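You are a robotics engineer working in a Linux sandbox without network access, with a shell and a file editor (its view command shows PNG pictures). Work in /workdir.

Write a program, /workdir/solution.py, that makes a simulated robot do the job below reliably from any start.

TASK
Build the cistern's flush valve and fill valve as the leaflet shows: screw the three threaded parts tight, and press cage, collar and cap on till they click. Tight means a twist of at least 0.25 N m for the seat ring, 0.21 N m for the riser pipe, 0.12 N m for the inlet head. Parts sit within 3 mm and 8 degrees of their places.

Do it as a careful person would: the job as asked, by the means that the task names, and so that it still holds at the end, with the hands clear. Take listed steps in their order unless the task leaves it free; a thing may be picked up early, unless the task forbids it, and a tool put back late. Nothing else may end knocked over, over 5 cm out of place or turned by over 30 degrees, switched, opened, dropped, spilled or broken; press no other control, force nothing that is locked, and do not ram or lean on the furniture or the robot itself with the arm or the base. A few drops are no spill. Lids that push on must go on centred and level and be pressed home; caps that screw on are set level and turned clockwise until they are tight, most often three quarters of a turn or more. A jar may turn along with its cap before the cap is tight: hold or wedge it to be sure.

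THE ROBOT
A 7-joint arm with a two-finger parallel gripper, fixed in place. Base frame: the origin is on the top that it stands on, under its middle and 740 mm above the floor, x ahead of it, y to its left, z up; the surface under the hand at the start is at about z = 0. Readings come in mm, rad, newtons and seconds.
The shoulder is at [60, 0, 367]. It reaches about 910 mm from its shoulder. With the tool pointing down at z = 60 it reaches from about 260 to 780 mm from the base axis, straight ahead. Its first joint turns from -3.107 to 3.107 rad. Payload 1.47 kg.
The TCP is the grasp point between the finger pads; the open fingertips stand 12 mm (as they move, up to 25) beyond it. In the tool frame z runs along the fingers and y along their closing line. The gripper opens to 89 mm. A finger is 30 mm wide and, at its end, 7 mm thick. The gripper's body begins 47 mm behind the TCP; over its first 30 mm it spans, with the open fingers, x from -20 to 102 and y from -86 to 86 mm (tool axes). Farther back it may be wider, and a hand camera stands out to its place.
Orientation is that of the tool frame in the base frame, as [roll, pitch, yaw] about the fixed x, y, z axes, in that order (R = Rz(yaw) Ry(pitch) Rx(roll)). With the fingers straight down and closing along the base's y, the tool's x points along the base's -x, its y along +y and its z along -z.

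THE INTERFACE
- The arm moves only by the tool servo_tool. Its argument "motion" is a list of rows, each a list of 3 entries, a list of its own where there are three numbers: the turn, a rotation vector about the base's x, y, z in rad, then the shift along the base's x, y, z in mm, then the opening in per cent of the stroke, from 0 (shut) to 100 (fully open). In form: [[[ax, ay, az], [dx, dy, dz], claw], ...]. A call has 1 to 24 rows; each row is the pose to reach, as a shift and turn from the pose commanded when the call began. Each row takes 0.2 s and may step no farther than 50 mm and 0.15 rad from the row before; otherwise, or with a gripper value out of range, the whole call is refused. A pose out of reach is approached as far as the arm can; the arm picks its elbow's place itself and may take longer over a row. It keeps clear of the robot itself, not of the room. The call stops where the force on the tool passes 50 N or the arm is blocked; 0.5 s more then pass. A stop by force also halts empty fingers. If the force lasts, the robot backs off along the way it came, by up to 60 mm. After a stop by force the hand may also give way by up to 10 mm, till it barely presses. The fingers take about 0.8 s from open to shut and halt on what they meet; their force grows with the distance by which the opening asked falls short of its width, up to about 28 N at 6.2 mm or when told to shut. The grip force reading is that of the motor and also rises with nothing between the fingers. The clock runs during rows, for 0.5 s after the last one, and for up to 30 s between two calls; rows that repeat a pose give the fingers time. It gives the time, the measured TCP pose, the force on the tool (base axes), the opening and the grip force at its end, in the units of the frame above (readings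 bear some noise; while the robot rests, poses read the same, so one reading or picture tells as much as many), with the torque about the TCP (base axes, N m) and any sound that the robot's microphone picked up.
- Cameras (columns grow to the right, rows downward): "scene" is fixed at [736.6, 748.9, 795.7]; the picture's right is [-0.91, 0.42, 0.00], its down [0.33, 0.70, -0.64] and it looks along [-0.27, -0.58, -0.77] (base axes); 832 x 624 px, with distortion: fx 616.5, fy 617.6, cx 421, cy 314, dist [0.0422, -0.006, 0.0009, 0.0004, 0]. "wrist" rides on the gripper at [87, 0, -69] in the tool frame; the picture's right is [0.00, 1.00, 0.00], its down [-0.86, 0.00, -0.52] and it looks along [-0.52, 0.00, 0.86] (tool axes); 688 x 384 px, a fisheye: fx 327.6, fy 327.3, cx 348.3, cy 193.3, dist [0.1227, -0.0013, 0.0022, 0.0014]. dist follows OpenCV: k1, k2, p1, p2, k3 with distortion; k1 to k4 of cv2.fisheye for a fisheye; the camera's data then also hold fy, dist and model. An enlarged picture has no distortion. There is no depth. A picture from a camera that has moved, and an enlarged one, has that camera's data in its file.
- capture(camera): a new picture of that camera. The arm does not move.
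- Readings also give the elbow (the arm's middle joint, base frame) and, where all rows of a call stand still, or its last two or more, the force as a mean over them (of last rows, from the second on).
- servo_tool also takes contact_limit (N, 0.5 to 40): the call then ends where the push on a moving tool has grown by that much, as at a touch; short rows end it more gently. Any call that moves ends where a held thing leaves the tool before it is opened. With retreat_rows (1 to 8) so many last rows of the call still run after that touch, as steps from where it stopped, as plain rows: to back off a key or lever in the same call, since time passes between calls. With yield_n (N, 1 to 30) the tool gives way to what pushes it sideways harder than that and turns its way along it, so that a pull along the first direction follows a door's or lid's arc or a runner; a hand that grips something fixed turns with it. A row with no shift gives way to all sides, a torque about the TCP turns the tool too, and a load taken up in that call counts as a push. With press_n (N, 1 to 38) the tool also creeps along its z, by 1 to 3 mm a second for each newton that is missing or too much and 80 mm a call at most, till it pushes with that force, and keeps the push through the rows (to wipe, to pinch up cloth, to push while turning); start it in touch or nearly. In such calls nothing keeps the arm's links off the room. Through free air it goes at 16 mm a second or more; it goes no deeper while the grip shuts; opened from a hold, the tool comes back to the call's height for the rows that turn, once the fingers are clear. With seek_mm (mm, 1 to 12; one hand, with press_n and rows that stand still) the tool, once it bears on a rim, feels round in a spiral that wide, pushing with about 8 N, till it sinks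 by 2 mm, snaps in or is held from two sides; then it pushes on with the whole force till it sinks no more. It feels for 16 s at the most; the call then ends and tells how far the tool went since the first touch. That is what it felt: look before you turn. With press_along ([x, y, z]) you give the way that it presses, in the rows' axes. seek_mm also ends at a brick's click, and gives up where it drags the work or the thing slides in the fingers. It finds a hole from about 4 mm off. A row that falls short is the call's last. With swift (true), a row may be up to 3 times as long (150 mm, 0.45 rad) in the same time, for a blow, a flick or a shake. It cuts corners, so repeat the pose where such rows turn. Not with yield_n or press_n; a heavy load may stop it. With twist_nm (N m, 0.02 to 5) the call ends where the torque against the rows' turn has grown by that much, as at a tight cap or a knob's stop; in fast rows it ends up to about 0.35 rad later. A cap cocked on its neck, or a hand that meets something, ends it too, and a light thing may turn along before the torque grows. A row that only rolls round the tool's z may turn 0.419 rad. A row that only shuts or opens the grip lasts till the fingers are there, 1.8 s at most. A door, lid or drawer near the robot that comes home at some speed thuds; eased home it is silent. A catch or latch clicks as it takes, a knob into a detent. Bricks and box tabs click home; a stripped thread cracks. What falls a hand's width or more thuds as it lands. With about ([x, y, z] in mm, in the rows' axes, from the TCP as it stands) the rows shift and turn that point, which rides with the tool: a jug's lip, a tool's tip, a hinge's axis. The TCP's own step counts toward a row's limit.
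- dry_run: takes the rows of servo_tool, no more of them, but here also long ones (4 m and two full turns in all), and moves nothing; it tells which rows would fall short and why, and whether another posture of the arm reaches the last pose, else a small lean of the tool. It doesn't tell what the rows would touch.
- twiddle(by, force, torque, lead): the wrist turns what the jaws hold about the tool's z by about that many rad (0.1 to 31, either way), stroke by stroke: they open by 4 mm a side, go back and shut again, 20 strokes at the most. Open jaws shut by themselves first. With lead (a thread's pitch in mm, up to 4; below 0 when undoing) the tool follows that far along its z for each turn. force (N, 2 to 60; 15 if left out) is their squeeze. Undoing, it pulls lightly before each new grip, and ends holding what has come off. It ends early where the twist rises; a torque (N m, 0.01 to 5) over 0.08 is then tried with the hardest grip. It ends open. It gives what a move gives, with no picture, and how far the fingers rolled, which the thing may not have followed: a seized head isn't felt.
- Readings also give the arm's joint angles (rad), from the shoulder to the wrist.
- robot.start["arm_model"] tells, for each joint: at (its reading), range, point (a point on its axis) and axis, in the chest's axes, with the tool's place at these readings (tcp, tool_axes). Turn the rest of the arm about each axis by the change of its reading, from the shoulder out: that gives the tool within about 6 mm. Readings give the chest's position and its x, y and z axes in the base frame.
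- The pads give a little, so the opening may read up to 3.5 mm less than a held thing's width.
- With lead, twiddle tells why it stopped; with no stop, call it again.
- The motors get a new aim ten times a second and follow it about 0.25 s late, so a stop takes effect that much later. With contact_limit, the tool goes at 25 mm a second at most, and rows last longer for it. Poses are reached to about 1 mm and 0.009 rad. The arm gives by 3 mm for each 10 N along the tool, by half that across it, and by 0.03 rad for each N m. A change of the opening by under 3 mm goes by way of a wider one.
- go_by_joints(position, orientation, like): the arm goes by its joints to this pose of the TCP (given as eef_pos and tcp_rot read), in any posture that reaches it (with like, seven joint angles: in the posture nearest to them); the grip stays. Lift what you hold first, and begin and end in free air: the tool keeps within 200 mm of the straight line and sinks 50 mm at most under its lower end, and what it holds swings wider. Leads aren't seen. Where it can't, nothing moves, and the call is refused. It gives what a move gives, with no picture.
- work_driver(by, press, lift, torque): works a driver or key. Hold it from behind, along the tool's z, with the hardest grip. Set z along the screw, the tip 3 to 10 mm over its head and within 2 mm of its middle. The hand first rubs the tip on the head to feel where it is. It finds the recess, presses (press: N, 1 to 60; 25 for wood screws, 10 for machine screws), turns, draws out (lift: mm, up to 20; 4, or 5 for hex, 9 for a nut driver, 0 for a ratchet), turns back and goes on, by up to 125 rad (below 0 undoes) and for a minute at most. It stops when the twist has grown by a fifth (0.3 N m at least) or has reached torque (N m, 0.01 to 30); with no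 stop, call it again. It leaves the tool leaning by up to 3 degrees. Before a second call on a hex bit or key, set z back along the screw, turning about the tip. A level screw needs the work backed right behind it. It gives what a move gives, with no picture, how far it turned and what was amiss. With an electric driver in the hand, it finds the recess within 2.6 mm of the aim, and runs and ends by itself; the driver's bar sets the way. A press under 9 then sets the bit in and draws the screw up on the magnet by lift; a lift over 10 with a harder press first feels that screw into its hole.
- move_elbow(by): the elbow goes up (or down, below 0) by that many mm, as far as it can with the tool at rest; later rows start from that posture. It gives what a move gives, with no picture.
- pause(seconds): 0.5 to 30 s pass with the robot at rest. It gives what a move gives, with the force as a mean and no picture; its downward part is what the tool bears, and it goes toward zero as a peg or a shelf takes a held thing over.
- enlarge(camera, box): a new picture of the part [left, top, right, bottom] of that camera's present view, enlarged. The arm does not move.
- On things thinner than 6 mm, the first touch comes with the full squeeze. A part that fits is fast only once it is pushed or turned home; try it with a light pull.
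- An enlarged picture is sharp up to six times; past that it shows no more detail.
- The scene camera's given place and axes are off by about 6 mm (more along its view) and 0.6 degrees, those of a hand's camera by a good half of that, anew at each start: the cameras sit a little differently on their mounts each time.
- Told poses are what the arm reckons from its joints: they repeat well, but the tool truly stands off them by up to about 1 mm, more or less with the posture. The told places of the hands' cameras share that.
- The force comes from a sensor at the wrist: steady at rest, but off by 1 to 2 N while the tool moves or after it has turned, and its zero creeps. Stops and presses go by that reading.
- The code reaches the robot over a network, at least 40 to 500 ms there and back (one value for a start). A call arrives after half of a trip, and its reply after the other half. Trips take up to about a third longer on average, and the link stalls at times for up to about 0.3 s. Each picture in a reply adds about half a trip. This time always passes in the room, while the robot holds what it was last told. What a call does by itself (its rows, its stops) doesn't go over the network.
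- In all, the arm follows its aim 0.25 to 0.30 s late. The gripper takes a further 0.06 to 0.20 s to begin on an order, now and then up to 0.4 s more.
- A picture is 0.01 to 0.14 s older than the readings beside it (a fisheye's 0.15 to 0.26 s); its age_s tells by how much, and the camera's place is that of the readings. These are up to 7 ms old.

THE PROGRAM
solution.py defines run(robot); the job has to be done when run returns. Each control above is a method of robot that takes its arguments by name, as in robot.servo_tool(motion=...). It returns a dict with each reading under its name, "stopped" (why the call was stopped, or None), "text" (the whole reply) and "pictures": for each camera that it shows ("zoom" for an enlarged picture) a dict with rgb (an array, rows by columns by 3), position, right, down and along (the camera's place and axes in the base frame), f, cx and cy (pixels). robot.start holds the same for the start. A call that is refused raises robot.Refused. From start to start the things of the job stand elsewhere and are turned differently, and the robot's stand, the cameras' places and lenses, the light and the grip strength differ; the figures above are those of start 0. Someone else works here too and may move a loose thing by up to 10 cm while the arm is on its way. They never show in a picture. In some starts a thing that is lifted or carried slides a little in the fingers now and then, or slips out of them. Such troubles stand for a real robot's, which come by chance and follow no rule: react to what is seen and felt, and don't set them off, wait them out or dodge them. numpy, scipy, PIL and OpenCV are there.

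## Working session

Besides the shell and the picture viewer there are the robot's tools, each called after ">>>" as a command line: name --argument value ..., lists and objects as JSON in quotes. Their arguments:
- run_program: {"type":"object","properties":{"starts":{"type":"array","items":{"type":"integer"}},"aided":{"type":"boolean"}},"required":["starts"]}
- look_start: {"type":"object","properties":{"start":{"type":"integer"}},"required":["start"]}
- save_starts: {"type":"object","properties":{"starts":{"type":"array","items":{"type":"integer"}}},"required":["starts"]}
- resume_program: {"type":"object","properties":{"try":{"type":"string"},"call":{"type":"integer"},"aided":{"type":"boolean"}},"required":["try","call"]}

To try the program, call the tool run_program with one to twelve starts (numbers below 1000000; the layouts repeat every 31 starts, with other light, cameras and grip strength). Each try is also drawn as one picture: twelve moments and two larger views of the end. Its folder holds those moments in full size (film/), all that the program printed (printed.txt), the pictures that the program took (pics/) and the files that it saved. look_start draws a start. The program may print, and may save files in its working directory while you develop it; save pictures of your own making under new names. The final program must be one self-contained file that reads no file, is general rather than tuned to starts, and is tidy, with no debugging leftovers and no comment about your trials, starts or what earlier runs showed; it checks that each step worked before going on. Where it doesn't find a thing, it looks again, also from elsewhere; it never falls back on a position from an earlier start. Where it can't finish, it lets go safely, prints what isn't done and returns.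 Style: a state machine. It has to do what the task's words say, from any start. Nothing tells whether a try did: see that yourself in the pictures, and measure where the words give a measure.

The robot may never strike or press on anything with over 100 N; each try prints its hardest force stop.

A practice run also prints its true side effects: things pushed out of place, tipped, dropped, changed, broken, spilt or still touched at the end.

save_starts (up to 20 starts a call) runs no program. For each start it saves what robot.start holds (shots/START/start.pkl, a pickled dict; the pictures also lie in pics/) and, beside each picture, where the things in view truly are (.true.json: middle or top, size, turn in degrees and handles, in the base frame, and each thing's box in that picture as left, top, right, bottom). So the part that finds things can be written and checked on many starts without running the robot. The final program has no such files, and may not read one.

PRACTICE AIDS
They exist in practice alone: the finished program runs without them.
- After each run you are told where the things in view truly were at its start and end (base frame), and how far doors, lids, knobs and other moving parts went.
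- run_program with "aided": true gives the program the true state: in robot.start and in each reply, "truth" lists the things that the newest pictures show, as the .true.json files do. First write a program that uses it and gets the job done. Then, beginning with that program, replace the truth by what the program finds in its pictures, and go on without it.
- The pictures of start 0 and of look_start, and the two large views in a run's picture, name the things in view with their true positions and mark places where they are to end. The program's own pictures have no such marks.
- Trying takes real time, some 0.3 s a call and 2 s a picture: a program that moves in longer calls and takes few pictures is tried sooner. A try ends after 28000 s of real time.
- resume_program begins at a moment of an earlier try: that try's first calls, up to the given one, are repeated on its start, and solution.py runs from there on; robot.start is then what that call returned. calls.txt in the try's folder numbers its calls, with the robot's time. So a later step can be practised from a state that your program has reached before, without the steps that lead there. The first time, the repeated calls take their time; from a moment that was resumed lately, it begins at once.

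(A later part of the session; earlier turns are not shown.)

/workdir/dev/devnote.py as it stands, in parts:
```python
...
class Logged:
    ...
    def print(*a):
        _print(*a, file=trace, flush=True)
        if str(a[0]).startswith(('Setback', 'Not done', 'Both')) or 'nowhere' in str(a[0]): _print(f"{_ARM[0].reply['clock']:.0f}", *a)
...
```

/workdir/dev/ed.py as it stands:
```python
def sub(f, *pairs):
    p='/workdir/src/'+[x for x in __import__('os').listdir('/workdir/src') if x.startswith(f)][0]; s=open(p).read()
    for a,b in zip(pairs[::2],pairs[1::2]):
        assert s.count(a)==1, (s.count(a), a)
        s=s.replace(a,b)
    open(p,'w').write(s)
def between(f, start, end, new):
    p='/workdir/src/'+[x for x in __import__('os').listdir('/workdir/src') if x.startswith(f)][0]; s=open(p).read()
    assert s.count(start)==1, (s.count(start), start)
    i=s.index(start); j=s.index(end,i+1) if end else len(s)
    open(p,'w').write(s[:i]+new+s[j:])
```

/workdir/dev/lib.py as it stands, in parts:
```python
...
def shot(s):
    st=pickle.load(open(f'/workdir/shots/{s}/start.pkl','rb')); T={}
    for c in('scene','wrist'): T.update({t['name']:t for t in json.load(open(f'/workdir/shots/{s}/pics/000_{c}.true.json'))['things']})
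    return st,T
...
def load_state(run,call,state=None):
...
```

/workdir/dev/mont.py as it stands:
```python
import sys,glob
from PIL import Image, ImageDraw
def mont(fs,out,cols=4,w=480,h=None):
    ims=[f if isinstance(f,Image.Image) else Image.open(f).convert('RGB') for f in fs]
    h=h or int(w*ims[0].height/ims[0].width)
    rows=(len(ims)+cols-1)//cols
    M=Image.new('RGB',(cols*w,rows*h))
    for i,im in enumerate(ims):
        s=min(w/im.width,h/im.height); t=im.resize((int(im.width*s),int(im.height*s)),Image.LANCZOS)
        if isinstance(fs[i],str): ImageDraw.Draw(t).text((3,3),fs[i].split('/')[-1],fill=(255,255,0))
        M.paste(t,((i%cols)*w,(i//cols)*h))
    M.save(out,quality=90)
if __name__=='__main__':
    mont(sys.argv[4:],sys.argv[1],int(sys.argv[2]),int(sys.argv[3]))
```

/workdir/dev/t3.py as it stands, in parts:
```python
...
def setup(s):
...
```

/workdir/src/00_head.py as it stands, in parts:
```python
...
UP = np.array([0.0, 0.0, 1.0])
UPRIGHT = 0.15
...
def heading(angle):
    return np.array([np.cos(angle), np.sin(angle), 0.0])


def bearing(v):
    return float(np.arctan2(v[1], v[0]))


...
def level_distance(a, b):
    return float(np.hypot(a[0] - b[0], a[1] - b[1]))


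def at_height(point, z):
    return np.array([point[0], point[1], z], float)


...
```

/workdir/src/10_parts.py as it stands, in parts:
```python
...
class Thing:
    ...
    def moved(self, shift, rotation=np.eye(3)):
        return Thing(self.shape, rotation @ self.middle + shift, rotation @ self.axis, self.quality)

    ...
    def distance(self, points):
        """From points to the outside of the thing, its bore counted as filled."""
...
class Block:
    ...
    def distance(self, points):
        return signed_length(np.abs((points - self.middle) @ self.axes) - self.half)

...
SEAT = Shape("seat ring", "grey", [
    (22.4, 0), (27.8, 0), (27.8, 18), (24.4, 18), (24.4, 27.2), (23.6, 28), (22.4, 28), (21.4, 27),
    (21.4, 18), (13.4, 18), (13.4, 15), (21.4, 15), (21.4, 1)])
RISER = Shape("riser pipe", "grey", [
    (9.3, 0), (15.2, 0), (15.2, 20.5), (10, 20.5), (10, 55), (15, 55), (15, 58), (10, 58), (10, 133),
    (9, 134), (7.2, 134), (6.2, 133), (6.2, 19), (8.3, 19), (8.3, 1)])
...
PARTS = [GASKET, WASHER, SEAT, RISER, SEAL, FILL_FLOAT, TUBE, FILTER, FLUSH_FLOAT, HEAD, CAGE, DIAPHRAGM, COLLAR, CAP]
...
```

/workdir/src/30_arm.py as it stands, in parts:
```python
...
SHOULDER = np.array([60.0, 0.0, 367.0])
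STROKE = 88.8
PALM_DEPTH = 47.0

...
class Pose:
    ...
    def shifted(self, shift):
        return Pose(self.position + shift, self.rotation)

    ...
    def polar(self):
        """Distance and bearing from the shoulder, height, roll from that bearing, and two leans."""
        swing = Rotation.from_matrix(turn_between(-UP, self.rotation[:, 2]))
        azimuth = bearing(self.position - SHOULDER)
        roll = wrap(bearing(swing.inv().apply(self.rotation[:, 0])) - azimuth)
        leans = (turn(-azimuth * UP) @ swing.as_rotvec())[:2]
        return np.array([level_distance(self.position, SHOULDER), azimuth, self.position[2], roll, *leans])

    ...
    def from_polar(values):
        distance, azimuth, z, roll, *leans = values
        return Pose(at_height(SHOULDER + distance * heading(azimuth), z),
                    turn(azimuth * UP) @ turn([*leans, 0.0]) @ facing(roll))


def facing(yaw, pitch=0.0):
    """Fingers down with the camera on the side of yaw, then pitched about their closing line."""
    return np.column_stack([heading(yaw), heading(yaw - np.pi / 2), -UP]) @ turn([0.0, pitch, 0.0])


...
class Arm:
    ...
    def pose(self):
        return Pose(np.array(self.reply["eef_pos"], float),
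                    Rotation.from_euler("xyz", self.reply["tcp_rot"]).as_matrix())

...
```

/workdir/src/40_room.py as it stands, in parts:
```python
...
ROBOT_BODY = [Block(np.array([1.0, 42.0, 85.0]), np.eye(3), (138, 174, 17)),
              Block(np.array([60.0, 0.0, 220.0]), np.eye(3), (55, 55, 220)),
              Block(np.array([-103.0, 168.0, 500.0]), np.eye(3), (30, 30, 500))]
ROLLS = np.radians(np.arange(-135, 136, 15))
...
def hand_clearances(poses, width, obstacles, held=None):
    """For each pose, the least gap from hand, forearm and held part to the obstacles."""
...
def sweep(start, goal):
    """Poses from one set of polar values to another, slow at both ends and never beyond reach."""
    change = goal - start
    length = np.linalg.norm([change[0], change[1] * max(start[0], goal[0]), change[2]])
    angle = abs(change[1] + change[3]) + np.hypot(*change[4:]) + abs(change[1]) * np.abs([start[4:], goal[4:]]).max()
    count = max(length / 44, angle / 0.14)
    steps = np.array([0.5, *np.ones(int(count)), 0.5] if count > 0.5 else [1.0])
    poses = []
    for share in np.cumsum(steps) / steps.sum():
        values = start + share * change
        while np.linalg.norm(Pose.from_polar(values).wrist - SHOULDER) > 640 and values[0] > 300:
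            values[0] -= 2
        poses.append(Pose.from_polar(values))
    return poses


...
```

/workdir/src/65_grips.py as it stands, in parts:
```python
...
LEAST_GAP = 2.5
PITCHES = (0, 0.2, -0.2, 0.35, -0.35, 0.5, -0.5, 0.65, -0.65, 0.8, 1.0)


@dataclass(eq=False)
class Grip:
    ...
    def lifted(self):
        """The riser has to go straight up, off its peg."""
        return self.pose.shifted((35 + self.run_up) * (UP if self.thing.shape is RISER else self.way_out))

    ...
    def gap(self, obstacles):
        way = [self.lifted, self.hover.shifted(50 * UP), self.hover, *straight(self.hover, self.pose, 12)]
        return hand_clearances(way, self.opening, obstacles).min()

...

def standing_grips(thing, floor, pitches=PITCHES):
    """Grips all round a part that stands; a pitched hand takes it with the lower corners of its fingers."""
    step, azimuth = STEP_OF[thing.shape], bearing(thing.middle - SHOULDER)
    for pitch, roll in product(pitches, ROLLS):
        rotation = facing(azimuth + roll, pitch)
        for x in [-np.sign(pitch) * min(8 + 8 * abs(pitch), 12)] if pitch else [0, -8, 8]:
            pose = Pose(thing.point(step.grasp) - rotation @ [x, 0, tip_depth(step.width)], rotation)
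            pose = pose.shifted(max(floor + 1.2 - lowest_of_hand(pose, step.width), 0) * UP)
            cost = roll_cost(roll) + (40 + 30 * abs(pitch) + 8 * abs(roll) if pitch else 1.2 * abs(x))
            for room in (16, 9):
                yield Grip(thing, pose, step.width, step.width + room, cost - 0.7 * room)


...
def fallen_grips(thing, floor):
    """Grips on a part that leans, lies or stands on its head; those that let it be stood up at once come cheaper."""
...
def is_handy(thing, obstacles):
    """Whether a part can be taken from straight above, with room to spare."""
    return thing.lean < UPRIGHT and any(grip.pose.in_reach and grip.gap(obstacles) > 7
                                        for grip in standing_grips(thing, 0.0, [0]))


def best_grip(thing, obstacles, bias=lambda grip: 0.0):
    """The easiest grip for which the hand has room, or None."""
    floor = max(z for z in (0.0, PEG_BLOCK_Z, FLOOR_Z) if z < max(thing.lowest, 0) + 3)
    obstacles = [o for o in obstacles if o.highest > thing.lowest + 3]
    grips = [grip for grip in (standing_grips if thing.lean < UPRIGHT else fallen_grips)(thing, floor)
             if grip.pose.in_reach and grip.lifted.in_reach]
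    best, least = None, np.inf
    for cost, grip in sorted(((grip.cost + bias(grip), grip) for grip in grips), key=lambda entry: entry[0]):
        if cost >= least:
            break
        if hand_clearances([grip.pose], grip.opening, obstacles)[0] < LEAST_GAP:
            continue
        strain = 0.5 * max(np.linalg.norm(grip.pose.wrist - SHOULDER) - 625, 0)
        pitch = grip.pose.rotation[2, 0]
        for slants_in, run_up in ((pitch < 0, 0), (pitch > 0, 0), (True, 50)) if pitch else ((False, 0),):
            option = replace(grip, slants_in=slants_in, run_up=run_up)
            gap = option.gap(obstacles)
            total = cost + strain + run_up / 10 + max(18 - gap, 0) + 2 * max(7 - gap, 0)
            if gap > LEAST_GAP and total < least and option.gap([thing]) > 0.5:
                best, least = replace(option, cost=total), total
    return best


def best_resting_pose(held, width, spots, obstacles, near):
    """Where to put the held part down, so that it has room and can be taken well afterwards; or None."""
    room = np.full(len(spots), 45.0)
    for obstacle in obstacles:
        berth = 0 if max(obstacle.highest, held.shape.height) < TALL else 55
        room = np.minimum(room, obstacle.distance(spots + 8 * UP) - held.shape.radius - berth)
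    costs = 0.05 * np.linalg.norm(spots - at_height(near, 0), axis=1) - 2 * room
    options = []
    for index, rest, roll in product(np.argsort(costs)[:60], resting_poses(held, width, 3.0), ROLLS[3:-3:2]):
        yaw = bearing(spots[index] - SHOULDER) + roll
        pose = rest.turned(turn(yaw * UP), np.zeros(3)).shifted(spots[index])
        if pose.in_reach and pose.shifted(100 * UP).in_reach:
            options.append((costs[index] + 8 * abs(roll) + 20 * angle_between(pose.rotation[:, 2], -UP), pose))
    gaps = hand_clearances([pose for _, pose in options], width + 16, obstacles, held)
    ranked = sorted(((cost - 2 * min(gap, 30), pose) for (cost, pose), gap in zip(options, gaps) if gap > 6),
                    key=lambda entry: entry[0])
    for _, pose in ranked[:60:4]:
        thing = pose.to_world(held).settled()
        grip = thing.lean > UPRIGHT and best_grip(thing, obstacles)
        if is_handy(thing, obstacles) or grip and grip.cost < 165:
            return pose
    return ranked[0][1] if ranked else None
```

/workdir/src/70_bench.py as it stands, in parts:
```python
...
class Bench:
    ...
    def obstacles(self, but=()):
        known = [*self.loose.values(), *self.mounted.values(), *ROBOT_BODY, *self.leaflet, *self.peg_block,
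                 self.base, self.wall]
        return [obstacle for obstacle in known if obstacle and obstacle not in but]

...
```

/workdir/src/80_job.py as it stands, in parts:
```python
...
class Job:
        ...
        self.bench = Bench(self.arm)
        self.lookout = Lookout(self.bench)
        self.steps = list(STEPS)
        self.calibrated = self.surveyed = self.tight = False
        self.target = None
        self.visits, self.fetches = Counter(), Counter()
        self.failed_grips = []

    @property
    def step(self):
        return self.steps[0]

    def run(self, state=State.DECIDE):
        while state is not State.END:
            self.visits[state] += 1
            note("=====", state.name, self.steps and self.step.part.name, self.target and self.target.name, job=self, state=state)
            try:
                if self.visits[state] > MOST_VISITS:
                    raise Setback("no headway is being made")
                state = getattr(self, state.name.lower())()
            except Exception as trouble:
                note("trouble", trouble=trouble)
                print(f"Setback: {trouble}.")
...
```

```bash
cd /workdir; cat dev/lib.py; cat dev/devnote.py; cat dev/mkresume.py; cat build.sh; ls dev runs | head -150
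```

```text
import sys,json,pickle,time,glob,os
os.environ['OPENBLAS_NUM_THREADS']='1'
sys.path.insert(0,'/workdir/dev')
for _f in sorted(glob.glob('/workdir/src/*.py')): exec(compile(open(_f).read(),_f,'exec'))
from mont import mont
from PIL import Image
np.set_printoptions(suppress=True,precision=3,linewidth=170)
def shot(s):
    st=pickle.load(open(f'/workdir/shots/{s}/start.pkl','rb')); T={}
    for c in('scene','wrist'): T.update({t['name']:t for t in json.load(open(f'/workdir/shots/{s}/pics/000_{c}.true.json'))['things']})
    return st,T
def loadpic(path):
    p=json.load(open(path[:-4]+'.json')); p={k:(np.array(v) if isinstance(v,list) else v) for k,v in p.items()}; p['rgb']=np.array(Image.open(path).convert('RGB')); return p
def draw(v,things,screens=()):
    im=np.clip(v.rgb,0,255).astype(np.uint8).copy()
    for t in things:
        for u in v.outline(t,1.0,screens)[1]: cv2.circle(im,tuple(int(x) for x in np.round(u*16)),14,(255,0,255),-1,cv2.LINE_AA,4)
    return Image.fromarray(im)
def rectify(v,c,z,half,res):
    g=np.arange(-half,half,res); P=np.stack(np.meshgrid(g+c[0],-g+c[1],[z]),-1)[:,:,0]
    return cv2.remap(v.rgb,v.project(P).astype(np.float32),None,cv2.INTER_LINEAR)
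def note(*a,**k): pass
def load_state(run,call,state=None):
    src=open('/workdir/dev/devnote.py').read(); g=globals()
    exec(src[src.index('def _named'):src.index('def _save')],g)
    d=sorted(glob.glob(f'/workdir/runs/{run}*'))[0]; f=open(d+'/states.pkl','rb'); best=None
    while True:
        try: e=pickle.load(f)
        except EOFError: break
        if e[0]==call and (best is None or e[1]==state): best=e
    class R:
        start=dict(eef_pos=[500,0,300],tcp_rot=[3.14,0,0],opening=88,**{'joint angles':[0]*7}); Refused=KeyError
    job=Job(R); data=_dec(best[2],_named())
    data['cameras']['latest']={c:(dict(p,rgb=np.zeros(p['rgb'],np.uint8)),pose) for c,(p,pose) in data['cameras']['latest'].items()}
    for n,o in _owners(job).items(): vars(o).update(data[n])
    return job
def replay(run,state_call,pic_call,camera='wrist'):
    import re
    J=load_state(run,state_call); d=sorted(glob.glob(f'/workdir/runs/{run}*'))[0]
    for l in open(d+'/log.txt'):
        if int(l.split()[0])>pic_call: break
        if 'eef_pos' in l:
            J.arm.reply={k:json.loads(re.search(k+r': ([^|]*)',l).group(1)) for k in ('eef_pos','tcp_rot','opening','joint angles')}
    v=J.lookout.cameras.view(camera,loadpic(sorted(glob.glob(f'{d}/pics/*.png'),key=lambda f:int(f.split('/')[-1].split('_')[0]))[2+[int(l.split()[0]) for l in open(d+'/log.txt') if l.split()[1] in('enlarge','capture')].index(pic_call)]))
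    if J.bench.base: J.bench.place_base(J.bench.stubs)
    return J,v


import os, pickle, time
_N = [0]; _ARM = []; _T0 = time.time()
def _fmt(a):
    if isinstance(a, np.ndarray): return '[' + ' '.join(f'{x:.3f}' if np.abs(a).max() <= 1.0001 else f'{x:.2f}'.rstrip('0').rstrip('.') for x in a.ravel()) + ']'
    if isinstance(a, (list, tuple)): return '(' + ', '.join(_fmt(x) for x in a) + ')'
    if isinstance(a, (float, np.floating)): return f'{a:.2f}'
    return str(a)
def _named():
    d = {('shape', s.name): s for s in PARTS + [OUTLET, INLET]}
    d.update({('step', s.part.name): s for s in STEPS}); d.update({('state', s.name): s for s in State})
    d.update({('cls', c.__name__): c for c in (Thing, Block, Pose, Grip, Job, Arm, Bench, Lookout, Cameras, View)})
    return d
def _enc(o, names):
    if id(o) in names: return ('@', names[id(o)])
    if isinstance(o, (Thing, Block, Pose, Grip)): return ('#', type(o).__name__, {k: _enc(v, names) for k, v in vars(o).items()})
    if isinstance(o, dict): return ('d', isinstance(o, Counter), [(_enc(k, names), _enc(v, names)) for k, v in o.items()])
    if isinstance(o, list): return ('l', [_enc(v, names) for v in o])
    if isinstance(o, tuple): return ('t', [_enc(v, names) for v in o])
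    return ('v', o)
def _dec(e, N):
    if e[0] == '@': return N[e[1]]
    if e[0] == '#':
        o = object.__new__(N['cls', e[1]]); o.__dict__.update({k: _dec(v, N) for k, v in e[2].items()}); return o
    if e[0] == 'd':
        d = {_dec(k, N): _dec(v, N) for k, v in e[2]}; return Counter(d) if e[1] else d
    if e[0] == 'l': return [_dec(v, N) for v in e[1]]
    if e[0] == 't': return tuple(_dec(v, N) for v in e[1])
    return e[1]
def _owners(job): return dict(job=job, arm=job.arm, bench=job.bench, cameras=job.lookout.cameras)
def _save(job, state):
    names = {id(v): k for k, v in _named().items()}
    data = {n: {k: v for k, v in vars(o).items() if k not in ('robot', 'arm', 'bench', 'lookout', 'reply', 'latest') and not callable(v)} for n, o in _owners(job).items()}
    data['cameras']['latest'] = {c: (dict(p, rgb=p['rgb'].shape), pose) for c, (p, pose) in job.lookout.cameras.latest.items()}
    with open('states.pkl', 'ab') as f: pickle.dump((job.arm.robot.n, state.name, _enc(data, names)), f)
def note(*args, view=None, things=(), screens=(), job=None, state=None, trouble=None):
    tag = ''
    if trouble is not None:
        if not isinstance(trouble, Setback):
            import traceback; _print('BUG', traceback.format_exc()[-600:])
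        return
    if job is not None and hasattr(job.arm.robot, 'n'):
        _save(job, state); tag = f'call {job.arm.robot.n} real {time.time() - _T0:.0f} cpu {time.process_time():.0f}'
    if view is not None:
        _N[0] += 1; tag = f' <n{_N[0]:03d}>'
        im = np.clip(view.rgb, 0, 255).astype(np.uint8)[..., ::-1].copy()
        for t in things:
            if t is not None:
                for u in view.outline(t, max(1.0, 5 / view.scale(t.middle)), screens)[1]:
                    if np.abs(u).max() < 5000: cv2.circle(im, tuple(int(x) for x in np.round(u * 16)), 18, (255, 0, 255), -1, cv2.LINE_AA, 4)
        cv2.imwrite(f'n{_N[0]:03d}.jpg', im)
    print(f"{_ARM[0].reply['clock'] if _ARM else 0:6.1f}", *[_fmt(a) for a in args], tag)
class Logged:
    """dev: counts and logs calls"""
    def __init__(self, robot, first=0):
        self._r, self.n, self.start, self.Refused = robot, first, robot.start, robot.Refused
        self._f = open('log.txt', 'w')
    def __getattr__(self, name):
        def call(**a):
            self.n += 1
            b = {k: v for k, v in a.items() if k != 'motion'}
            if 'motion' in a: b['rows'] = len(a['motion']); b['last'] = _fmt([np.array(a['motion'][-1][0]), np.array(a['motion'][-1][1]), a['motion'][-1][2]])
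            try:
                r = getattr(self._r, name)(**a)
            except Exception as e:
                _print(self.n, name, b, 'REFUSED', e, file=self._f, flush=True); raise
            _print(self.n, name, b, '->', r.get('heard', '') if name in ('enlarge', 'capture') else ' | '.join(l for l in r['text'].splitlines() if not l.startswith('chest')), file=self._f, flush=True)
            return r
        return call
def short(arm): return ' | '.join(l for l in arm.reply['text'].splitlines() if not l.startswith(('chest','elbow','joint','clock','tcp_rot'))).replace('; the commanded pose is now the measured one', '')[:230]
import builtins
_print = builtins.print
def run(robot):
    global print
    trace = open('trace.txt', 'w')
    def print(*a):
        _print(*a, file=trace, flush=True)
        if str(a[0]).startswith(('Setback', 'Not done', 'Both')) or 'nowhere' in str(a[0]): _print(f"{_ARM[0].reply['clock']:.0f}", *a)
    resume = globals().get('RESUME')
    job = Job(Logged(robot, resume[0] if resume else 0)); _ARM.append(job.arm)
    state = State.DECIDE
    if resume:
        data = _dec(resume[2], _named()); state = State[resume[1]]
        data['cameras']['latest'] = {c: (dict(p, rgb=np.zeros(p['rgb'], np.uint8)), pose) for c, (p, pose) in data['cameras']['latest'].items()}
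        for n, o in _owners(job).items(): vars(o).update(data[n])
        job.visits[state] -= 1
    if 'hook' in globals(): state = hook(job) or state
    job.run(state)
# usage: mkresume.py RUNDIR CALL [STATE] -> writes dev/resume.py (add it to build.sh extras)
import sys,pickle,base64,zlib,glob
d=glob.glob(f'/workdir/runs/{sys.argv[1]}*')[0]; f=open(d+'/states.pkl','rb'); best=None
while True:
    try: e=pickle.load(f)
    except EOFError: break
    if e[0]==int(sys.argv[2]) and (best is None or (len(sys.argv)>3 and e[1]==sys.argv[3])): best=e
print(d.split('/')[-1],best[:2])
open('/workdir/dev/resume.py','w').write(f"import base64, zlib\nRESUME = pickle.loads(zlib.decompress(base64.b64decode({base64.b64encode(zlib.compress(pickle.dumps(best)))!r})))\n")
#!/bin/bash
cd /workdir; cat src/*.py "$@" > solution.py
dev:
core0.py
devnote.py
e1.py
e2.py
e3.py
e4.py
e5.py
e6.py
e7.py
e8.py
e9.py
ed.py
fix30.npy
h1.py
hdrop.py
hyaw.py
hyaw2.py
hyaw3.py
hyaw4.py
lib.py
lows.py
m1.py
m2.py
m3.py
m4.py
m5.py
m6.py
maps.pkl
meas.py
mkresume.py
mont.py
resume.py
smoke.py
src_old1
src_old2
src_old3
stats.py
t1.py
t10.py
t2.py
t3.py
t4.py
t5.py
t6.py
t7.py
t8.py
t9.py
t_scan.py

runs:
003_start0
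004_start29
005_start0
006_start30
007_start30
008_start30
009_start30
010_start30
011_start30
012_start30
013_start30
014_start30
015_start30
016_start30
017_start30
018_start30
019_start30
020_start0
021_start0
022_start0
023_start33
023_start40
023_start48
023_start56
025_start1
025_start10
025_start14
025_start19
025_start3
025_start4
025_start6
025_start8
026_start68
026_start69
026_start70
026_start75
026_start77
026_start79
026_start80
026_start82
026_start84
026_start86
026_start89
026_start90
027_start79
028_start77
029_start77
030_start77
031_start77
032_start84
033_start103
033_start104
033_start105
033_start107
033_start109
033_start112
033_start113
033_start94
033_start96
033_start97
033_start98
033_start99
```

```bash
cd /workdir; cat > /tmp/a.py <<'E'
exec(open('/workdir/dev/lib.py').read())
rng=np.random.default_rng(0); names={s.name for s in PARTS}
lim=np.array([815,825,835,845,855,870,890]); tot=np.zeros(len(lim)); n=0
for s in range(31):
    st,T=shot(s); rs=[]
    for k,t in T.items():
        if k in names:
            p=np.array(t.get('middle',t.get('top'))); r=level_distance(p,SHOULDER); rs.append((round(r),k))
            d=rng.uniform(55,100,4000); a=rng.uniform(0,6.283,4000)
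            R=np.hypot(r+d*np.cos(a),d*np.sin(a)); tot+=(R[:,None]>lim).mean(0); n+=1
    print(s,sorted(rs)[-3:])
print(dict(zip(lim.tolist(),(tot/n).round(4).tolist())))
E
python3 /tmp/a.py; cat dev/t3.py; grep -l -i "moved" runs/0{25,26,33}*/*.txt | head -3; ls runs/033_start107
```

```text
from lib import *
cv2.setNumThreads(1)
class Fake:
    class Refused(Exception): pass
    def __init__(s,st): s.start=st
    def capture(s,camera): return {'pictures':s.start['pictures']}
def setup(s):
    st,T=shot(s); J=Job(Fake(st)); B,L=J.bench,J.lookout
    v=View(st['pictures']['scene']); v.balance=v.table_balance(v.meet(v.centre,0)); O=[]
    for sh in (GASKET,SEAL,FILL_FLOAT,CAGE,COLLAR,DIAPHRAGM,SEAT,RISER,FLUSH_FLOAT):
        if sh.name not in T: continue
        t0=Thing(sh,np.array(T[sh.name]['centre']),UP); t=home_in(v,t0,50)
        if t.quality>.4: O.append((t0.middle,v.project(t.middle)))
    def res(x):
        v.remount(x*[6,6,9,.01,.01,.01]); return np.r_[np.concatenate([v.project(P)-u for P,u in O]),x*.5]
    L.cameras.mounts['scene']=least_squares(res,np.zeros(6),loss='soft_l1').x*[6,6,9,.01,.01,.01]
    assert L.spot_base('scene'); L.spot_leaflet(); v=L.cameras.present('scene')
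    for sh in PARTS:
        if sh.name not in T: continue
        t=Thing(sh,np.array(T[sh.name]['centre']),UP)
        if T[sh.name]['tilt']>10:
            t=max((home_in(v,Thing(sh,t.middle,a),3) for a in fallen_axes(sh)),key=by_quality); t=t.moved(max(-t.lowest,0)*UP)
        else: t=Thing.standing(sh,t.middle,T[sh.name]['foot_top_z'][0])
        B.loose[sh]=t
    L.spot_peg_block('scene',B.loose[RISER])
    return J
def job(s):
    J=setup(s); B=J.bench; o=[f'{s}: stubs r '+' '.join(f'{level_distance(t.middle,SHOULDER):.0f}' for t in B.stubs)]; t0=time.time()
    def fetch(sh):
        t=B.loose[sh]; g=best_grip(t,B.obstacles([t]))
        if not g:
            o.append(f'   {sh.name} BLOCKED')
            for th in sorted(B.loose.values(), key=lambda x: t.distance(x.middle) - x.highest / 3):
                if th is not t and t.distance(th.middle) < 150 and best_grip(th, B.obstacles([th])): return fetch(th.shape)
            return
        del B.loose[sh]; h=between_fingers(g.pose,t)
        p=best_resting_pose(h,g.width,B.free_spots(),B.obstacles()+B.to_come(),g.pose.position)
        if p is None: o.append(f'   {sh.name} NO REST'); return
        B.loose[sh]=n=p.to_world(h).settled()
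        o.append(f'   fetch {sh.name} r{level_distance(t.middle,SHOULDER):.0f} lean{t.lean:.1f} pitch {np.arcsin(g.pose.rotation[2,0]):.2f} x {g.pose.to_tool(t).middle[0]:.0f} {g.slants_in} roll {g.pose.polar()[3]:.1f} gap {hand_clearances([g.pose],g.opening,B.obstacles([n]))[0]:.0f} -> r{level_distance(n.middle,SHOULDER):.0f} lean{n.lean:.1f} pitch {np.arcsin(p.rotation[2,0]):.2f} roll {p.polar()[3]:.1f} gap {hand_clearances([p],g.opening,B.obstacles([n]))[0]:.0f} spots {len(B.free_spots())}')
    while J.steps:
        step=J.step
        while (a:=J.awkward_part()): J.fetches[a]+=1; fetch(a)
        if step.part in B.loose:
            t=B.loose[step.part]; g=best_grip(t,B.obstacles([t]))
            if not g: o.append(f'   {t.shape.name} NO GRIP')
            else:
                gap=hand_clearances([g.pose],g.opening,B.obstacles([t]))[0]
                if g.pose.rotation[2,0] or gap<8 or abs(g.pose.polar()[3])>1.7: o.append(f'   {t.shape.name} r{g.pose.polar()[0]:.0f} pitch {np.arcsin(g.pose.rotation[2,0]):.2f} x {g.pose.to_tool(t).middle[0]:.0f} {g.slants_in} roll {g.pose.polar()[3]:.1f} gap {gap:.0f}')
            del B.loose[step.part]
        B.mounted[step.part]=Thing.standing(step.part,J.on_valve(step,0),step.rest)
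        if step.twist:
            e=J.stroke_ends()
            if e[1]-e[0]<3.6: o.append(f'   {step.part.name} sector {e}')
        J.steps.pop(0)
    return '\n'.join(o)+f'  [{time.time()-t0:.0f}s]'
if __name__=='__main__':
    from multiprocessing import Pool
    for r in Pool(2).imap(job,[int(a) for a in sys.argv[1:]] or range(31)): print(r,flush=True)
runs/025_start1/trace.txt
runs/025_start10/trace.txt
runs/025_start14/trace.txt
calls.txt
film
film.png
log.txt
n001.jpg
n002.jpg
n003.jpg
n004.jpg
n005.jpg
n006.jpg
n007.jpg
n008.jpg
n009.jpg
n010.jpg
n011.jpg
n012.jpg
n013.jpg
n014.jpg
n015.jpg
n016.jpg
n017.jpg
n018.jpg
n019.jpg
n020.jpg
n021.jpg
n022.jpg
n023.jpg
n024.jpg
n025.jpg
n026.jpg
n027.jpg
n028.jpg
n029.jpg
n030.jpg
n031.jpg
n032.jpg
n033.jpg
n034.jpg
n035.jpg
n036.jpg
n037.jpg
n038.jpg
n039.jpg
n040.jpg
n041.jpg
n042.jpg
n043.jpg
n044.jpg
n045.jpg
n046.jpg
n047.jpg
n048.jpg
n049.jpg
n050.jpg
n051.jpg
n052.jpg
n053.jpg
n054.jpg
n055.jpg
n056.jpg
n057.jpg
n058.jpg
n059.jpg
n060.jpg
n061.jpg
pics
printed.txt
solution.py
states.pkl
trace.txtTraceback (most recent call last):
  File "/tmp/a.py", line 8, in <module>
    p=np.array(t.get('middle',t.get('top'))); r=level_distance(p,SHOULDER); rs.append((round(r),k))
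                                                ~~~~~~~~~~~~~~^^^^^^^^^^^^
  File "/workdir/src/00_head.py", line 52, in level_distance
    return float(np.hypot(a[0] - b[0], a[1] - b[1]))
                          ~^^^
IndexError: too many indices for array: array is 0-dimensional, but 1 were indexed
```

```bash
cd /workdir; sed -i "s/t.get('middle',t.get('top'))/t['centre']/" /tmp/a.py; python3 /tmp/a.py
```

```text
0 [(695, 'flush float'), (714, 'flush seal'), (759, 'seat ring')]
1 [(546, 'flush seal'), (641, 'overflow collar'), (757, 'guide cage')]
2 [(666, 'guide cage'), (706, 'overflow collar'), (710, 'seat ring')]
3 [(520, 'flush seal'), (585, 'flush float'), (715, 'seat ring')]
4 [(628, 'flush seal'), (769, 'overflow collar'), (800, 'guide cage')]
5 [(660, 'flush float'), (690, 'outlet gasket'), (778, 'overflow collar')]
6 [(548, 'seat ring'), (633, 'inlet head'), (639, 'diaphragm')]
7 [(637, 'overflow collar'), (653, 'seat ring'), (754, 'flush seal')]
8 [(691, 'seat ring'), (719, 'outlet gasket'), (769, 'flush float')]
9 [(639, 'seat ring'), (663, 'flush float'), (757, 'overflow collar')]
10 [(667, 'seat ring'), (788, 'outlet gasket'), (819, 'overflow collar')]
11 [(596, 'flush seal'), (673, 'seat ring'), (763, 'flush float')]
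12 [(732, 'guide cage'), (749, 'flush seal'), (772, 'overflow collar')]
13 [(586, 'flush seal'), (658, 'overflow collar'), (681, 'guide cage')]
14 [(521, 'flush float'), (741, 'guide cage'), (770, 'seat ring')]
15 [(628, 'flush float'), (633, 'flush seal'), (779, 'overflow collar')]
16 [(610, 'flush seal'), (744, 'seat ring'), (781, 'overflow collar')]
17 [(651, 'guide cage'), (688, 'seat ring'), (747, 'flush seal')]
18 [(546, 'fill float'), (645, 'riser pipe'), (663, 'inlet head')]
19 [(620, 'flush float'), (683, 'flush seal'), (761, 'guide cage')]
20 [(722, 'flush seal'), (772, 'flush float'), (823, 'guide cage')]
21 [(590, 'guide cage'), (669, 'seat ring'), (771, 'overflow collar')]
22 [(724, 'guide cage'), (747, 'outlet gasket'), (755, 'seat ring')]
23 [(654, 'flush seal'), (711, 'outlet gasket'), (802, 'overflow collar')]
24 [(555, 'flush seal'), (627, 'guide cage'), (737, 'overflow collar')]
25 [(743, 'outlet gasket'), (778, 'flush seal'), (829, 'overflow collar')]
26 [(709, 'overflow collar'), (725, 'flush seal'), (810, 'seat ring')]
27 [(605, 'guide cage'), (727, 'seat ring'), (824, 'overflow collar')]
28 [(571, 'seat ring'), (685, 'guide cage'), (793, 'flush float')]
29 [(686, 'outlet gasket'), (710, 'overflow collar'), (762, 'flush float')]
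30 [(550, 'guide cage'), (643, 'outlet gasket'), (691, 'flush float')]
{815: 0.0242, 825: 0.0192, 835: 0.0145, 845: 0.0105, 855: 0.0074, 870: 0.0042, 890: 0.0017}
```

```bash
cd /workdir; cat src/25_panels.py; for d in runs/033_* runs/026_*; do s=${d##*start}; l=$((s%31)); echo -n "$s: "; grep leaflet $d/trace.txt | tail -1 | tr '\n' ' '; python3 - <<E
import json
for t in json.load(open('/workdir/shots/$l/pics/000_scene.true.json'))['things']:
    if 'leaf' in t['name']: print(t['centre'],t.get('size'),t.get('turn'),t.get('yaw'))
E
done; cat runs/033_start107/printed.txt | tail -5
```

```text
def find_panel(view, colour, inside, outside, centres, yaws):
    """Place and turn of a flat thing: its paint shows at the points inside, and not at those outside."""
    paint = cv2.GaussianBlur(view.paint(colour), (0, 0), 1.5)
    weights = np.concatenate([np.full(len(inside), 1 / len(inside)), np.full(len(outside), -1 / len(outside))])
    pattern = np.vstack([inside, outside])
    best = (-np.inf, None, None)
    for step in (5.0, 1.5, None):
        for yaw in yaws:
            scores = np.nan_to_num(view.sample(paint, centres[:, None] + pattern @ turn(yaw * UP).T), nan=0.4) @ weights
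            best = max(best, (scores.max(), centres[scores.argmax()], yaw), key=lambda entry: entry[0])
        if step:
            centres, yaws = best[1] + level_grid(4 * step, step), best[2] + np.arange(-4, 5) * step / 150
    return best


def level_grid(reach, step):
    return np.mgrid[-reach:reach + 0.01:step, -reach:reach + 0.01:step, 0:1].reshape(3, -1).T


def border(half_length, half_width, z=0.0):
    """Points round a level rectangle."""
    run = np.linspace(-0.9, 0.9, 10)
    return np.array([(x * half_length, y * half_width, z)
                     for side in (-1, 1) for t in run for x, y in ((t, side), (side, t))])


103:   26.1 leaflet 0.73 [752.79 -131.35 0] -137.86  [749.0, -126.0, 133.0] [420.0, 193.0, 265.0] None -138.0
104:   25.5 leaflet 0.75 [719.78 -73.22 0] -126.88  [714.0, -66.0, 133.0] [420.0, 193.0, 265.0] None -126.0
105:   33.9 leaflet 0.70 [733.33 -88.94 0] -136.12  [730.0, -81.0, 133.0] [420.0, 193.0, 265.0] None -135.0
107:   32.3 leaflet 0.73 [678.29 -130.56 0] -148.87  [679.0, -122.0, 133.0] [420.0, 193.0, 265.0] None -149.0
109:   30.0 leaflet 0.62 [734.46 -56.82 0] -137.20  [732.0, -53.0, 133.0] [420.0, 193.0, 265.0] None -134.0
112:   28.9 leaflet 0.72 [756.62 -77.62 0] -140.18  [750.0, -74.0, 133.0] [420.0, 193.0, 265.0] None -138.0
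113:   30.3 leaflet 0.79 [460.86 -540.42 0] 176.74  94:   22.4 leaflet 0.64 [618.66 -188.88 0] -138.26  96:   29.2 leaflet 0.73 [651.82 -84.43 0] -133.76  97:   34.2 leaflet 0.83 [601.39 -173.36 0] -137.77  [601.0, -166.0, 133.0] [420.0, 193.0, 265.0] None -137.0
98:   28.0 leaflet 0.83 [651.71 -218.88 0] -137.43  99:   58.0 leaflet 0.80 [586.9 -85.67 0] -97.40  [581.0, -88.0, 133.0] [420.0, 193.0, 265.0] None -98.0
68:   28.3 leaflet 0.47 [580.8 -81.05 0] -104.09  [581.0, -88.0, 133.0] [420.0, 193.0, 265.0] None -98.0
69:   28.8 leaflet 0.71 [681.7 -37.77 0] -126.11  [679.0, -30.0, 133.0] [420.0, 193.0, 265.0] None -126.0
70:   32.6 leaflet 0.69 [659.67 -140.2 0] -129.96  [654.0, -136.0, 133.0] [420.0, 193.0, 265.0] None -130.0
75:   32.6 leaflet 0.84 [604.81 -190.26 0] -131.90  [602.0, -183.0, 133.0] [420.0, 193.0, 265.0] None -131.0
77:   26.9 leaflet 0.77 [732.23 -171.08 0] -133.80  [729.0, -164.0, 133.0] [420.0, 193.0, 265.0] None -134.0
79:   30.2 leaflet 0.68 [604.43 423.05 0] -88.68  [597.0, 422.0, 133.0] [420.0, 193.0, 265.0] None -89.0
80:   25.0 leaflet 0.74 [252.2 629.03 0] -2.58  82:   25.3 leaflet 0.76 [459.7 -541.62 0] 176.13  84:   30.7 leaflet 0.72 [583.15 -206.45 0] -133.32  [580.0, -201.0, 133.0] [420.0, 193.0, 265.0] None -133.0
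86:   31.7 leaflet 0.85 [710.03 -80.28 0] -131.25  [705.0, -76.0, 133.0] [420.0, 193.0, 265.0] None -130.0
89:   28.3 leaflet 0.73 [632.84 -177.09 0] -136.42  90:   27.0 leaflet 0.77 [401.94 -599.35 0] -176.93  [400.0, -595.0, 133.0] [420.0, 193.0, 265.0] None -177.0
394 Not done: the inlet head.
394 Not done: the guide cage.
394 Not done: the diaphragm.
394 Not done: the overflow collar.
394 Not done: the head cap.
```

View /workdir/runs/033_start107/film.png

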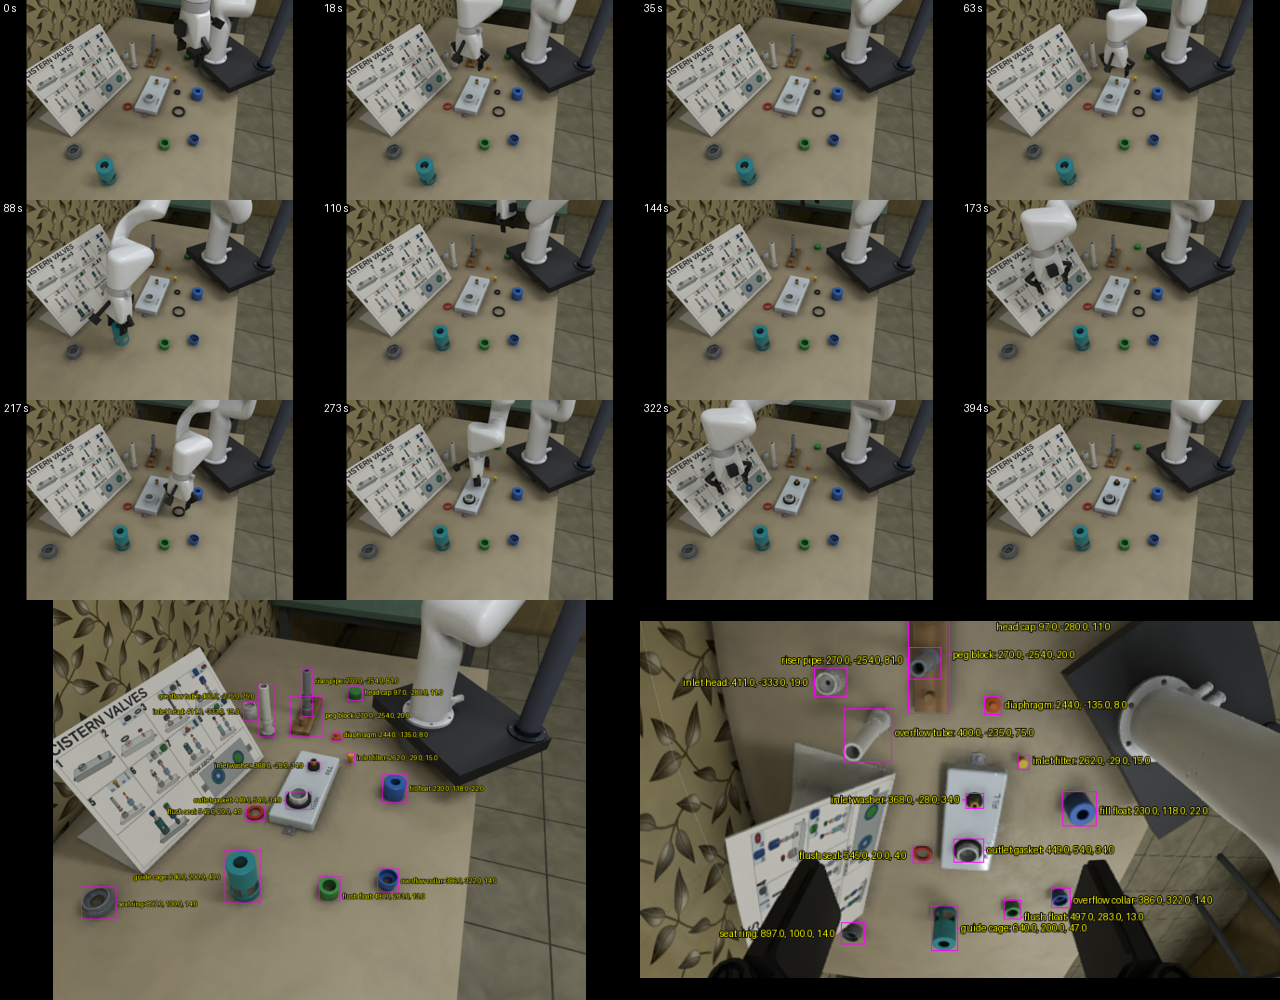

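```bash
cd /workdir/dev; cp -r ../src src_old4; python3 - <<'E'
from ed import *
sub('30','''    @property
    def in_reach(self):
        return level_distance(self.wrist, SHOULDER) > 120 and np.linalg.norm(self.wrist - SHOULDER) < 638
''','''    @property
    def stretch(self):
        return float(np.linalg.norm(self.wrist - SHOULDER))

    def within(self, reach):
        return level_distance(self.wrist, SHOULDER) > 120 and self.stretch < reach
''','''STROKE = 88.8
''','''EASY_REACH = 638.0
FULL_REACH = 647.0
STROKE = 88.8
''')
sub('40','''np.linalg.norm(Pose.from_polar(values).wrist - SHOULDER) > 640 and''','''Pose.from_polar(values).stretch > EASY_REACH + 2 and''')
sub('65','''def standing_grips(thing, floor, pitches=PITCHES):''','''def standing_grips(thing, floor, pitches, rolls=ROLLS):''',
'''product(pitches, ROLLS):
        rotation = facing(azimuth + roll, pitch)
        for x in [''','''product(pitches, rolls):
        rotation = facing(azimuth + roll, pitch)
        for x in [''',
'''any(grip.pose.in_reach and grip.gap''','''any(grip.pose.within(EASY_REACH) and grip.gap''',
'''    grips = [grip for grip in (standing_grips if thing.lean < UPRIGHT else fallen_grips)(thing, floor)
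             if grip.pose.in_reach and grip.lifted.in_reach]
''','''    grips = fallen_grips(thing, floor) if thing.lean > UPRIGHT else [
        *standing_grips(thing, floor, PITCHES), *standing_grips(thing, floor, [FARTHEST_PITCH], ROLLS / 4)]
    grips = [grip for grip in grips if grip.pose.within(FULL_REACH) and grip.lifted.within(EASY_REACH)]
''',
'''        strain = 0.5 * max(np.linalg.norm(grip.pose.wrist - SHOULDER) - 625, 0)
''','''        strain = np.interp(grip.pose.stretch, [625, EASY_REACH, FULL_REACH], [0, 6.5, 100])
''',
'''if pose.in_reach and pose.shifted(100 * UP).in_reach:''','''if pose.within(EASY_REACH) and pose.shifted(100 * UP).within(EASY_REACH):''',
'''0.8, 1.0)

''','''0.8, 1.0)
FARTHEST_PITCH = 0.9

''')
E
cd ..; grep -n in_reach src/*.py dev/*.py | head; cat > /tmp/a.py <<'E'
exec(open('/workdir/dev/lib.py').read())
J=load_state('033_start107',113); B=J.bench; t=B.loose[SEAT]; print(t.middle)
for d in (0,3,6,9,12):
    u=t.moved(d*heading(bearing(t.middle-SHOULDER)))
    g=best_grip(u,B.obstacles([t]))
    print(d, g and (g.pose.polar(), np.arcsin(g.pose.rotation[2,0]), g.pose.stretch, g.lifted.stretch, g.gap(B.obstacles([t])), g.cost,g.slants_in))
for p in (.8,.85,.9,.95,1): print(p,[g.pose.stretch for g in standing_grips(t,0,[p],[0])])
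E
python3 /tmp/a.py; grep -n "=====" runs/033_start107/trace.txt | head -14
```

```text
dev/t6.py:6:    if g.pose.rotation[2,0]<-0.4 or abs(g.pose.rotation[2,0])>0.55 and abs(g.pose.polar()[3])<0.1: print(g.pose.polar(), g.pose.rotation[2,0].round(2), g.pose.in_reach, hand_clearances([g.pose],g.opening,obs), replace(g,slants_in=True).gap(obs), g.cost)
[895.941  99.359  14.   ]
0 None
3 None
6 None
9 None
12 None
0.8 [644.1393848375577, 644.1393848375577]
0.85 [642.0551502580711, 642.0551502580711]
0.9 [640.9470394743488, 640.9470394743488]
0.95 [640.8229814233976, 640.8229814233976]
1 [641.6839899872502, 641.6839899872502]
1:   0.0 ===== DECIDE outlet gasket None call 0 real 0 cpu 1
2:   0.0 ===== FIND_BASE outlet gasket None call 0 real 0 cpu 1
19:  32.3 ===== DECIDE outlet gasket None call 21 real 66 cpu 7
20:  32.3 ===== SURVEY outlet gasket None call 21 real 66 cpu 7
41:  63.9 ===== DECIDE outlet gasket None call 47 real 135 cpu 15
42:  63.9 ===== PICK outlet gasket guide cage call 47 real 136 cpu 15
49:  80.2 ===== DECIDE outlet gasket guide cage call 58 real 156 cpu 16
50:  80.2 ===== SET_DOWN outlet gasket guide cage call 58 real 156 cpu 16
54:  97.8 ===== DECIDE outlet gasket guide cage call 68 real 189 cpu 20
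55:  97.8 ===== PICK outlet gasket head cap call 68 real 189 cpu 20
69: 122.8 ===== DECIDE outlet gasket head cap call 85 real 221 cpu 21
70: 122.8 ===== SET_DOWN outlet gasket head cap call 85 real 221 cpu 21
73: 129.7 ===== RECOVER outlet gasket head cap call 90 real 234 cpu 22
74: 139.8 ===== DECIDE outlet gasket head cap call 93 real 242 cpu 22
```

```bash
cd /workdir; cat > /tmp/a.py <<'E'
exec(open('/workdir/dev/lib.py').read())
J=load_state('033_start107',113); B=J.bench; t=B.loose[SEAT]; print(t.middle)
obs=[o for o in B.obstacles([t]) if o.highest>3]
for p in (.75,.8,.9):
  for g in standing_grips(t,0,[p],ROLLS[4:-4]/4):
    if g.opening<t.shape.radius*2+12: continue
    gaps=[hand_clearances([g.pose],g.opening,[o])[0] for o in obs]; o=obs[np.argmin(gaps)]
    print(p,g.pose.polar()[3].round(2),round(g.pose.stretch,1),round(g.lifted.stretch,1),np.min(gaps).round(1), o.shape.name if isinstance(o,Thing) else o.half, g.gap(obs).round(1), replace(g,slants_in=True).gap(obs).round(1))
E
python3 /tmp/a.py
```

```text
[895.941  99.359  14.   ]
0.75 -0.33 655.3 645.0 -11.4 (222, 158, 10) -11.4 -11.5
0.75 -0.26 652.4 642.0 -9.9 (222, 158, 10) -9.9 -15.8
0.75 -0.2 650.1 639.7 -8.1 (222, 158, 10) -8.1 -14.3
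0.75 -0.13 648.5 638.0 -5.8 (222, 158, 10) -5.9 -18.8
0.75 -0.07 647.5 637.0 -2.1 (222, 158, 10) -3.3 -16.9
0.75 0.0 647.2 636.6 0.7 (222, 158, 10) -0.5 -21.3
0.75 0.07 647.5 637.0 -3.5 (222, 158, 10) -3.5 -21.2
0.75 0.13 648.5 638.0 -7.6 (222, 158, 10) -7.6 -20.9
0.75 0.2 650.1 639.7 -11.4 (222, 158, 10) -11.4 -21.3
0.75 0.26 652.4 642.0 -14.7 (222, 158, 10) -14.7 -18.9
0.75 0.33 655.3 645.0 -17.2 (222, 158, 10) -17.2 -17.2
0.8 -0.33 652.8 641.8 -13.8 (222, 158, 10) -13.8 -13.8
0.8 -0.26 649.7 638.6 -12.4 (222, 158, 10) -12.4 -15.2
0.8 -0.2 647.3 636.2 -10.7 (222, 158, 10) -10.7 -17.6
0.8 -0.13 645.5 634.4 -8.6 (222, 158, 10) -8.6 -17.6
0.8 -0.07 644.5 633.3 -4.8 (222, 158, 10) -6.2 -21.1
0.8 0.0 644.1 632.9 -0.4 (222, 158, 10) -3.5 -21.2
0.8 0.07 644.5 633.3 -4.8 (222, 158, 10) -4.8 -20.2
0.8 0.13 645.5 634.4 -9.3 (222, 158, 10) -9.3 -21.5
0.8 0.2 647.3 636.2 -13.7 (222, 158, 10) -13.7 -20.9
0.8 0.26 649.7 638.6 -17.8 (222, 158, 10) -17.8 -21.6
0.8 0.33 652.8 641.8 -21.3 (222, 158, 10) -21.3 -21.3
0.9 -0.33 650.6 638.3 -17.6 (222, 158, 10) -17.6 -17.6
0.9 -0.26 647.2 634.7 -17.2 (222, 158, 10) -17.2 -17.2
0.9 -0.2 644.5 632.0 -15.7 (222, 158, 10) -15.7 -19.8
0.9 -0.13 642.5 629.9 -13.4 (222, 158, 10) -13.9 -20.9
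0.9 -0.07 641.3 628.7 -8.4 (222, 158, 10) -11.6 -22.6
0.9 0.0 640.9 628.3 -6.0 (222, 158, 10) -9.1 -22.4
0.9 0.07 641.3 628.7 -7.3 (222, 158, 10) -7.3 -22.2
0.9 0.13 642.5 629.9 -11.1 (222, 158, 10) -11.1 -22.9
0.9 0.2 644.5 632.0 -16.1 (222, 158, 10) -16.1 -22.1
0.9 0.26 647.2 634.7 -21.2 (222, 158, 10) -21.2 -22.4
0.9 0.33 650.6 638.3 -26.2 (222, 158, 10) -26.2 -26.2
```

```bash
cd /workdir/dev; cat > t11.py <<'E'
from t3 import *
def job(s):
    J=setup(s); B=J.bench; rng=np.random.default_rng(s); o=[]; n=0
    for sh,t in B.loose.items():
        if sh is RISER: continue
        fixed=B.obstacles(list(B.loose.values()))
        for k in range(6):
            for _ in range(30):
                u=t.moved(rng.uniform(55,100)*heading(rng.uniform(0,6.283)))
                pts=u.middle+np.outer(np.linspace(-.5,.5,5)*sh.height,u.axis)
                if min(ob.distance(pts).min() for ob in B.obstacles([t]))>sh.radius+8 and B.table.distance(u.middle)<-40: break
            else: continue
            n+=1
            if is_handy(u,fixed): continue
            if not best_grip(u,fixed):
                o.append(f'{s} {sh.name} lean {u.lean:.1f} r {level_distance(u.middle,SHOULDER):.0f} leaflet {min(b.distance(u.middle) for b in B.leaflet):.0f} slab {ROBOT_BODY[0].distance(at_height(u.middle,85)):.0f} base {B.base.distance(u.middle):.0f} at {u.middle.round()}')
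    return n,o
if __name__=='__main__':
    from multiprocessing import Pool
    N=F=0
    for n,o in Pool(2).imap(job,[int(a) for a in sys.argv[1:]] or range(31)):
        N+=n; F+=len(o)
        for l in o: print(l,flush=True)
    print(F,'of',N)
E
time timeout 570 python3 t11.py
```

```text
0 seat ring lean 0.0 r 852 leaflet 78 slab 747 base 255 at [886. 210.  14.]
5 overflow collar lean 0.0 r 863 leaflet 333 slab 729 base 372 at [860. 323.  14.]
9 head cap lean 0.0 r 112 leaflet 435 slab -17 base 341 at [  58. -112.   10.]
9 head cap lean 0.0 r 118 leaflet 444 slab -15 base 352 at [  48. -117.   10.]
10 outlet gasket lean 0.0 r 851 leaflet 295 slab 699 base 337 at [816. 392.   4.]
10 outlet gasket lean 0.0 r 868 leaflet 273 slab 722 base 343 at [845. 371.   4.]
10 outlet gasket lean 0.0 r 859 leaflet 257 slab 716 base 329 at [841. 356.   4.]
10 overflow collar lean 0.0 r 875 leaflet 377 slab 706 base 382 at [798. 472.  14.]
10 overflow collar lean 0.0 r 866 leaflet 303 slab 713 base 351 at [827. 401.  14.]
16 overflow collar lean 0.0 r 855 leaflet 208 slab 705 base 290 at [824. 383.  14.]
17 diaphragm lean 0.0 r 164 leaflet 393 slab -17 base 176 at [110. 156.   8.]
17 diaphragm lean 0.0 r 185 leaflet 424 slab -17 base 183 at [ 76. 185.   8.]
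18 flush seal lean 0.0 r 93 leaflet 436 slab -17 base 170 at [82. 91.  4.]
18 overflow collar lean 0.0 r 183 leaflet 356 slab -17 base 188 at [  6. 175.  14.]
18 overflow collar lean 0.0 r 211 leaflet 323 slab -8 base 166 at [ 22. 208.  14.]
18 overflow collar lean 0.0 r 181 leaflet 367 slab -17 base 208 at [-12. 166.  14.]
20 flush float lean 0.0 r 870 leaflet 112 slab 736 base 335 at [ 797. -463.   13.]
20 guide cage lean 0.0 r 879 leaflet 315 slab 775 base 393 at [ 909. -228.   46.]
21 overflow collar lean 0.0 r 866 leaflet 437 slab 692 base 426 at [776. 487.  14.]
21 overflow collar lean 0.0 r 859 leaflet 418 slab 689 base 415 at [781. 466.  14.]
23 overflow collar lean 0.0 r 871 leaflet 405 slab 707 base 424 at [806. 450.  14.]
23 overflow collar lean 0.0 r 875 leaflet 336 slab 729 base 401 at [850. 378.  14.]
25 flush seal lean 0.0 r 857 leaflet 263 slab 680 base 273 at [757. 499.   4.]
25 overflow collar lean 0.0 r 874 leaflet 329 slab 685 base 302 at [731. 560.  14.]
26 seat ring lean 0.0 r 875 leaflet 299 slab 738 base 339 at [867. 337.  14.]
26 seat ring lean 0.0 r 866 leaflet 231 slab 748 base 315 at [886. 260.  14.]
27 inlet filter lean 0.0 r 494 leaflet 34 slab 358 base 260 at [ 459. -292.   14.]
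27 inlet head lean 0.0 r 508 leaflet 28 slab 370 base 274 at [ 466. -305.   18.]
27 overflow collar lean 0.0 r 870 leaflet 302 slab 737 base 329 at [868. 321.  14.]
27 overflow collar lean 0.0 r 884 leaflet 251 slab 779 base 328 at [918. 214.  14.]
28 inlet head lean 0.0 r 134 leaflet 391 slab 1 base 170 at [  44. -133.   18.]
31 of 2404
real	1m37.559s
user	2m58.831s
sys	0m10.680s
```

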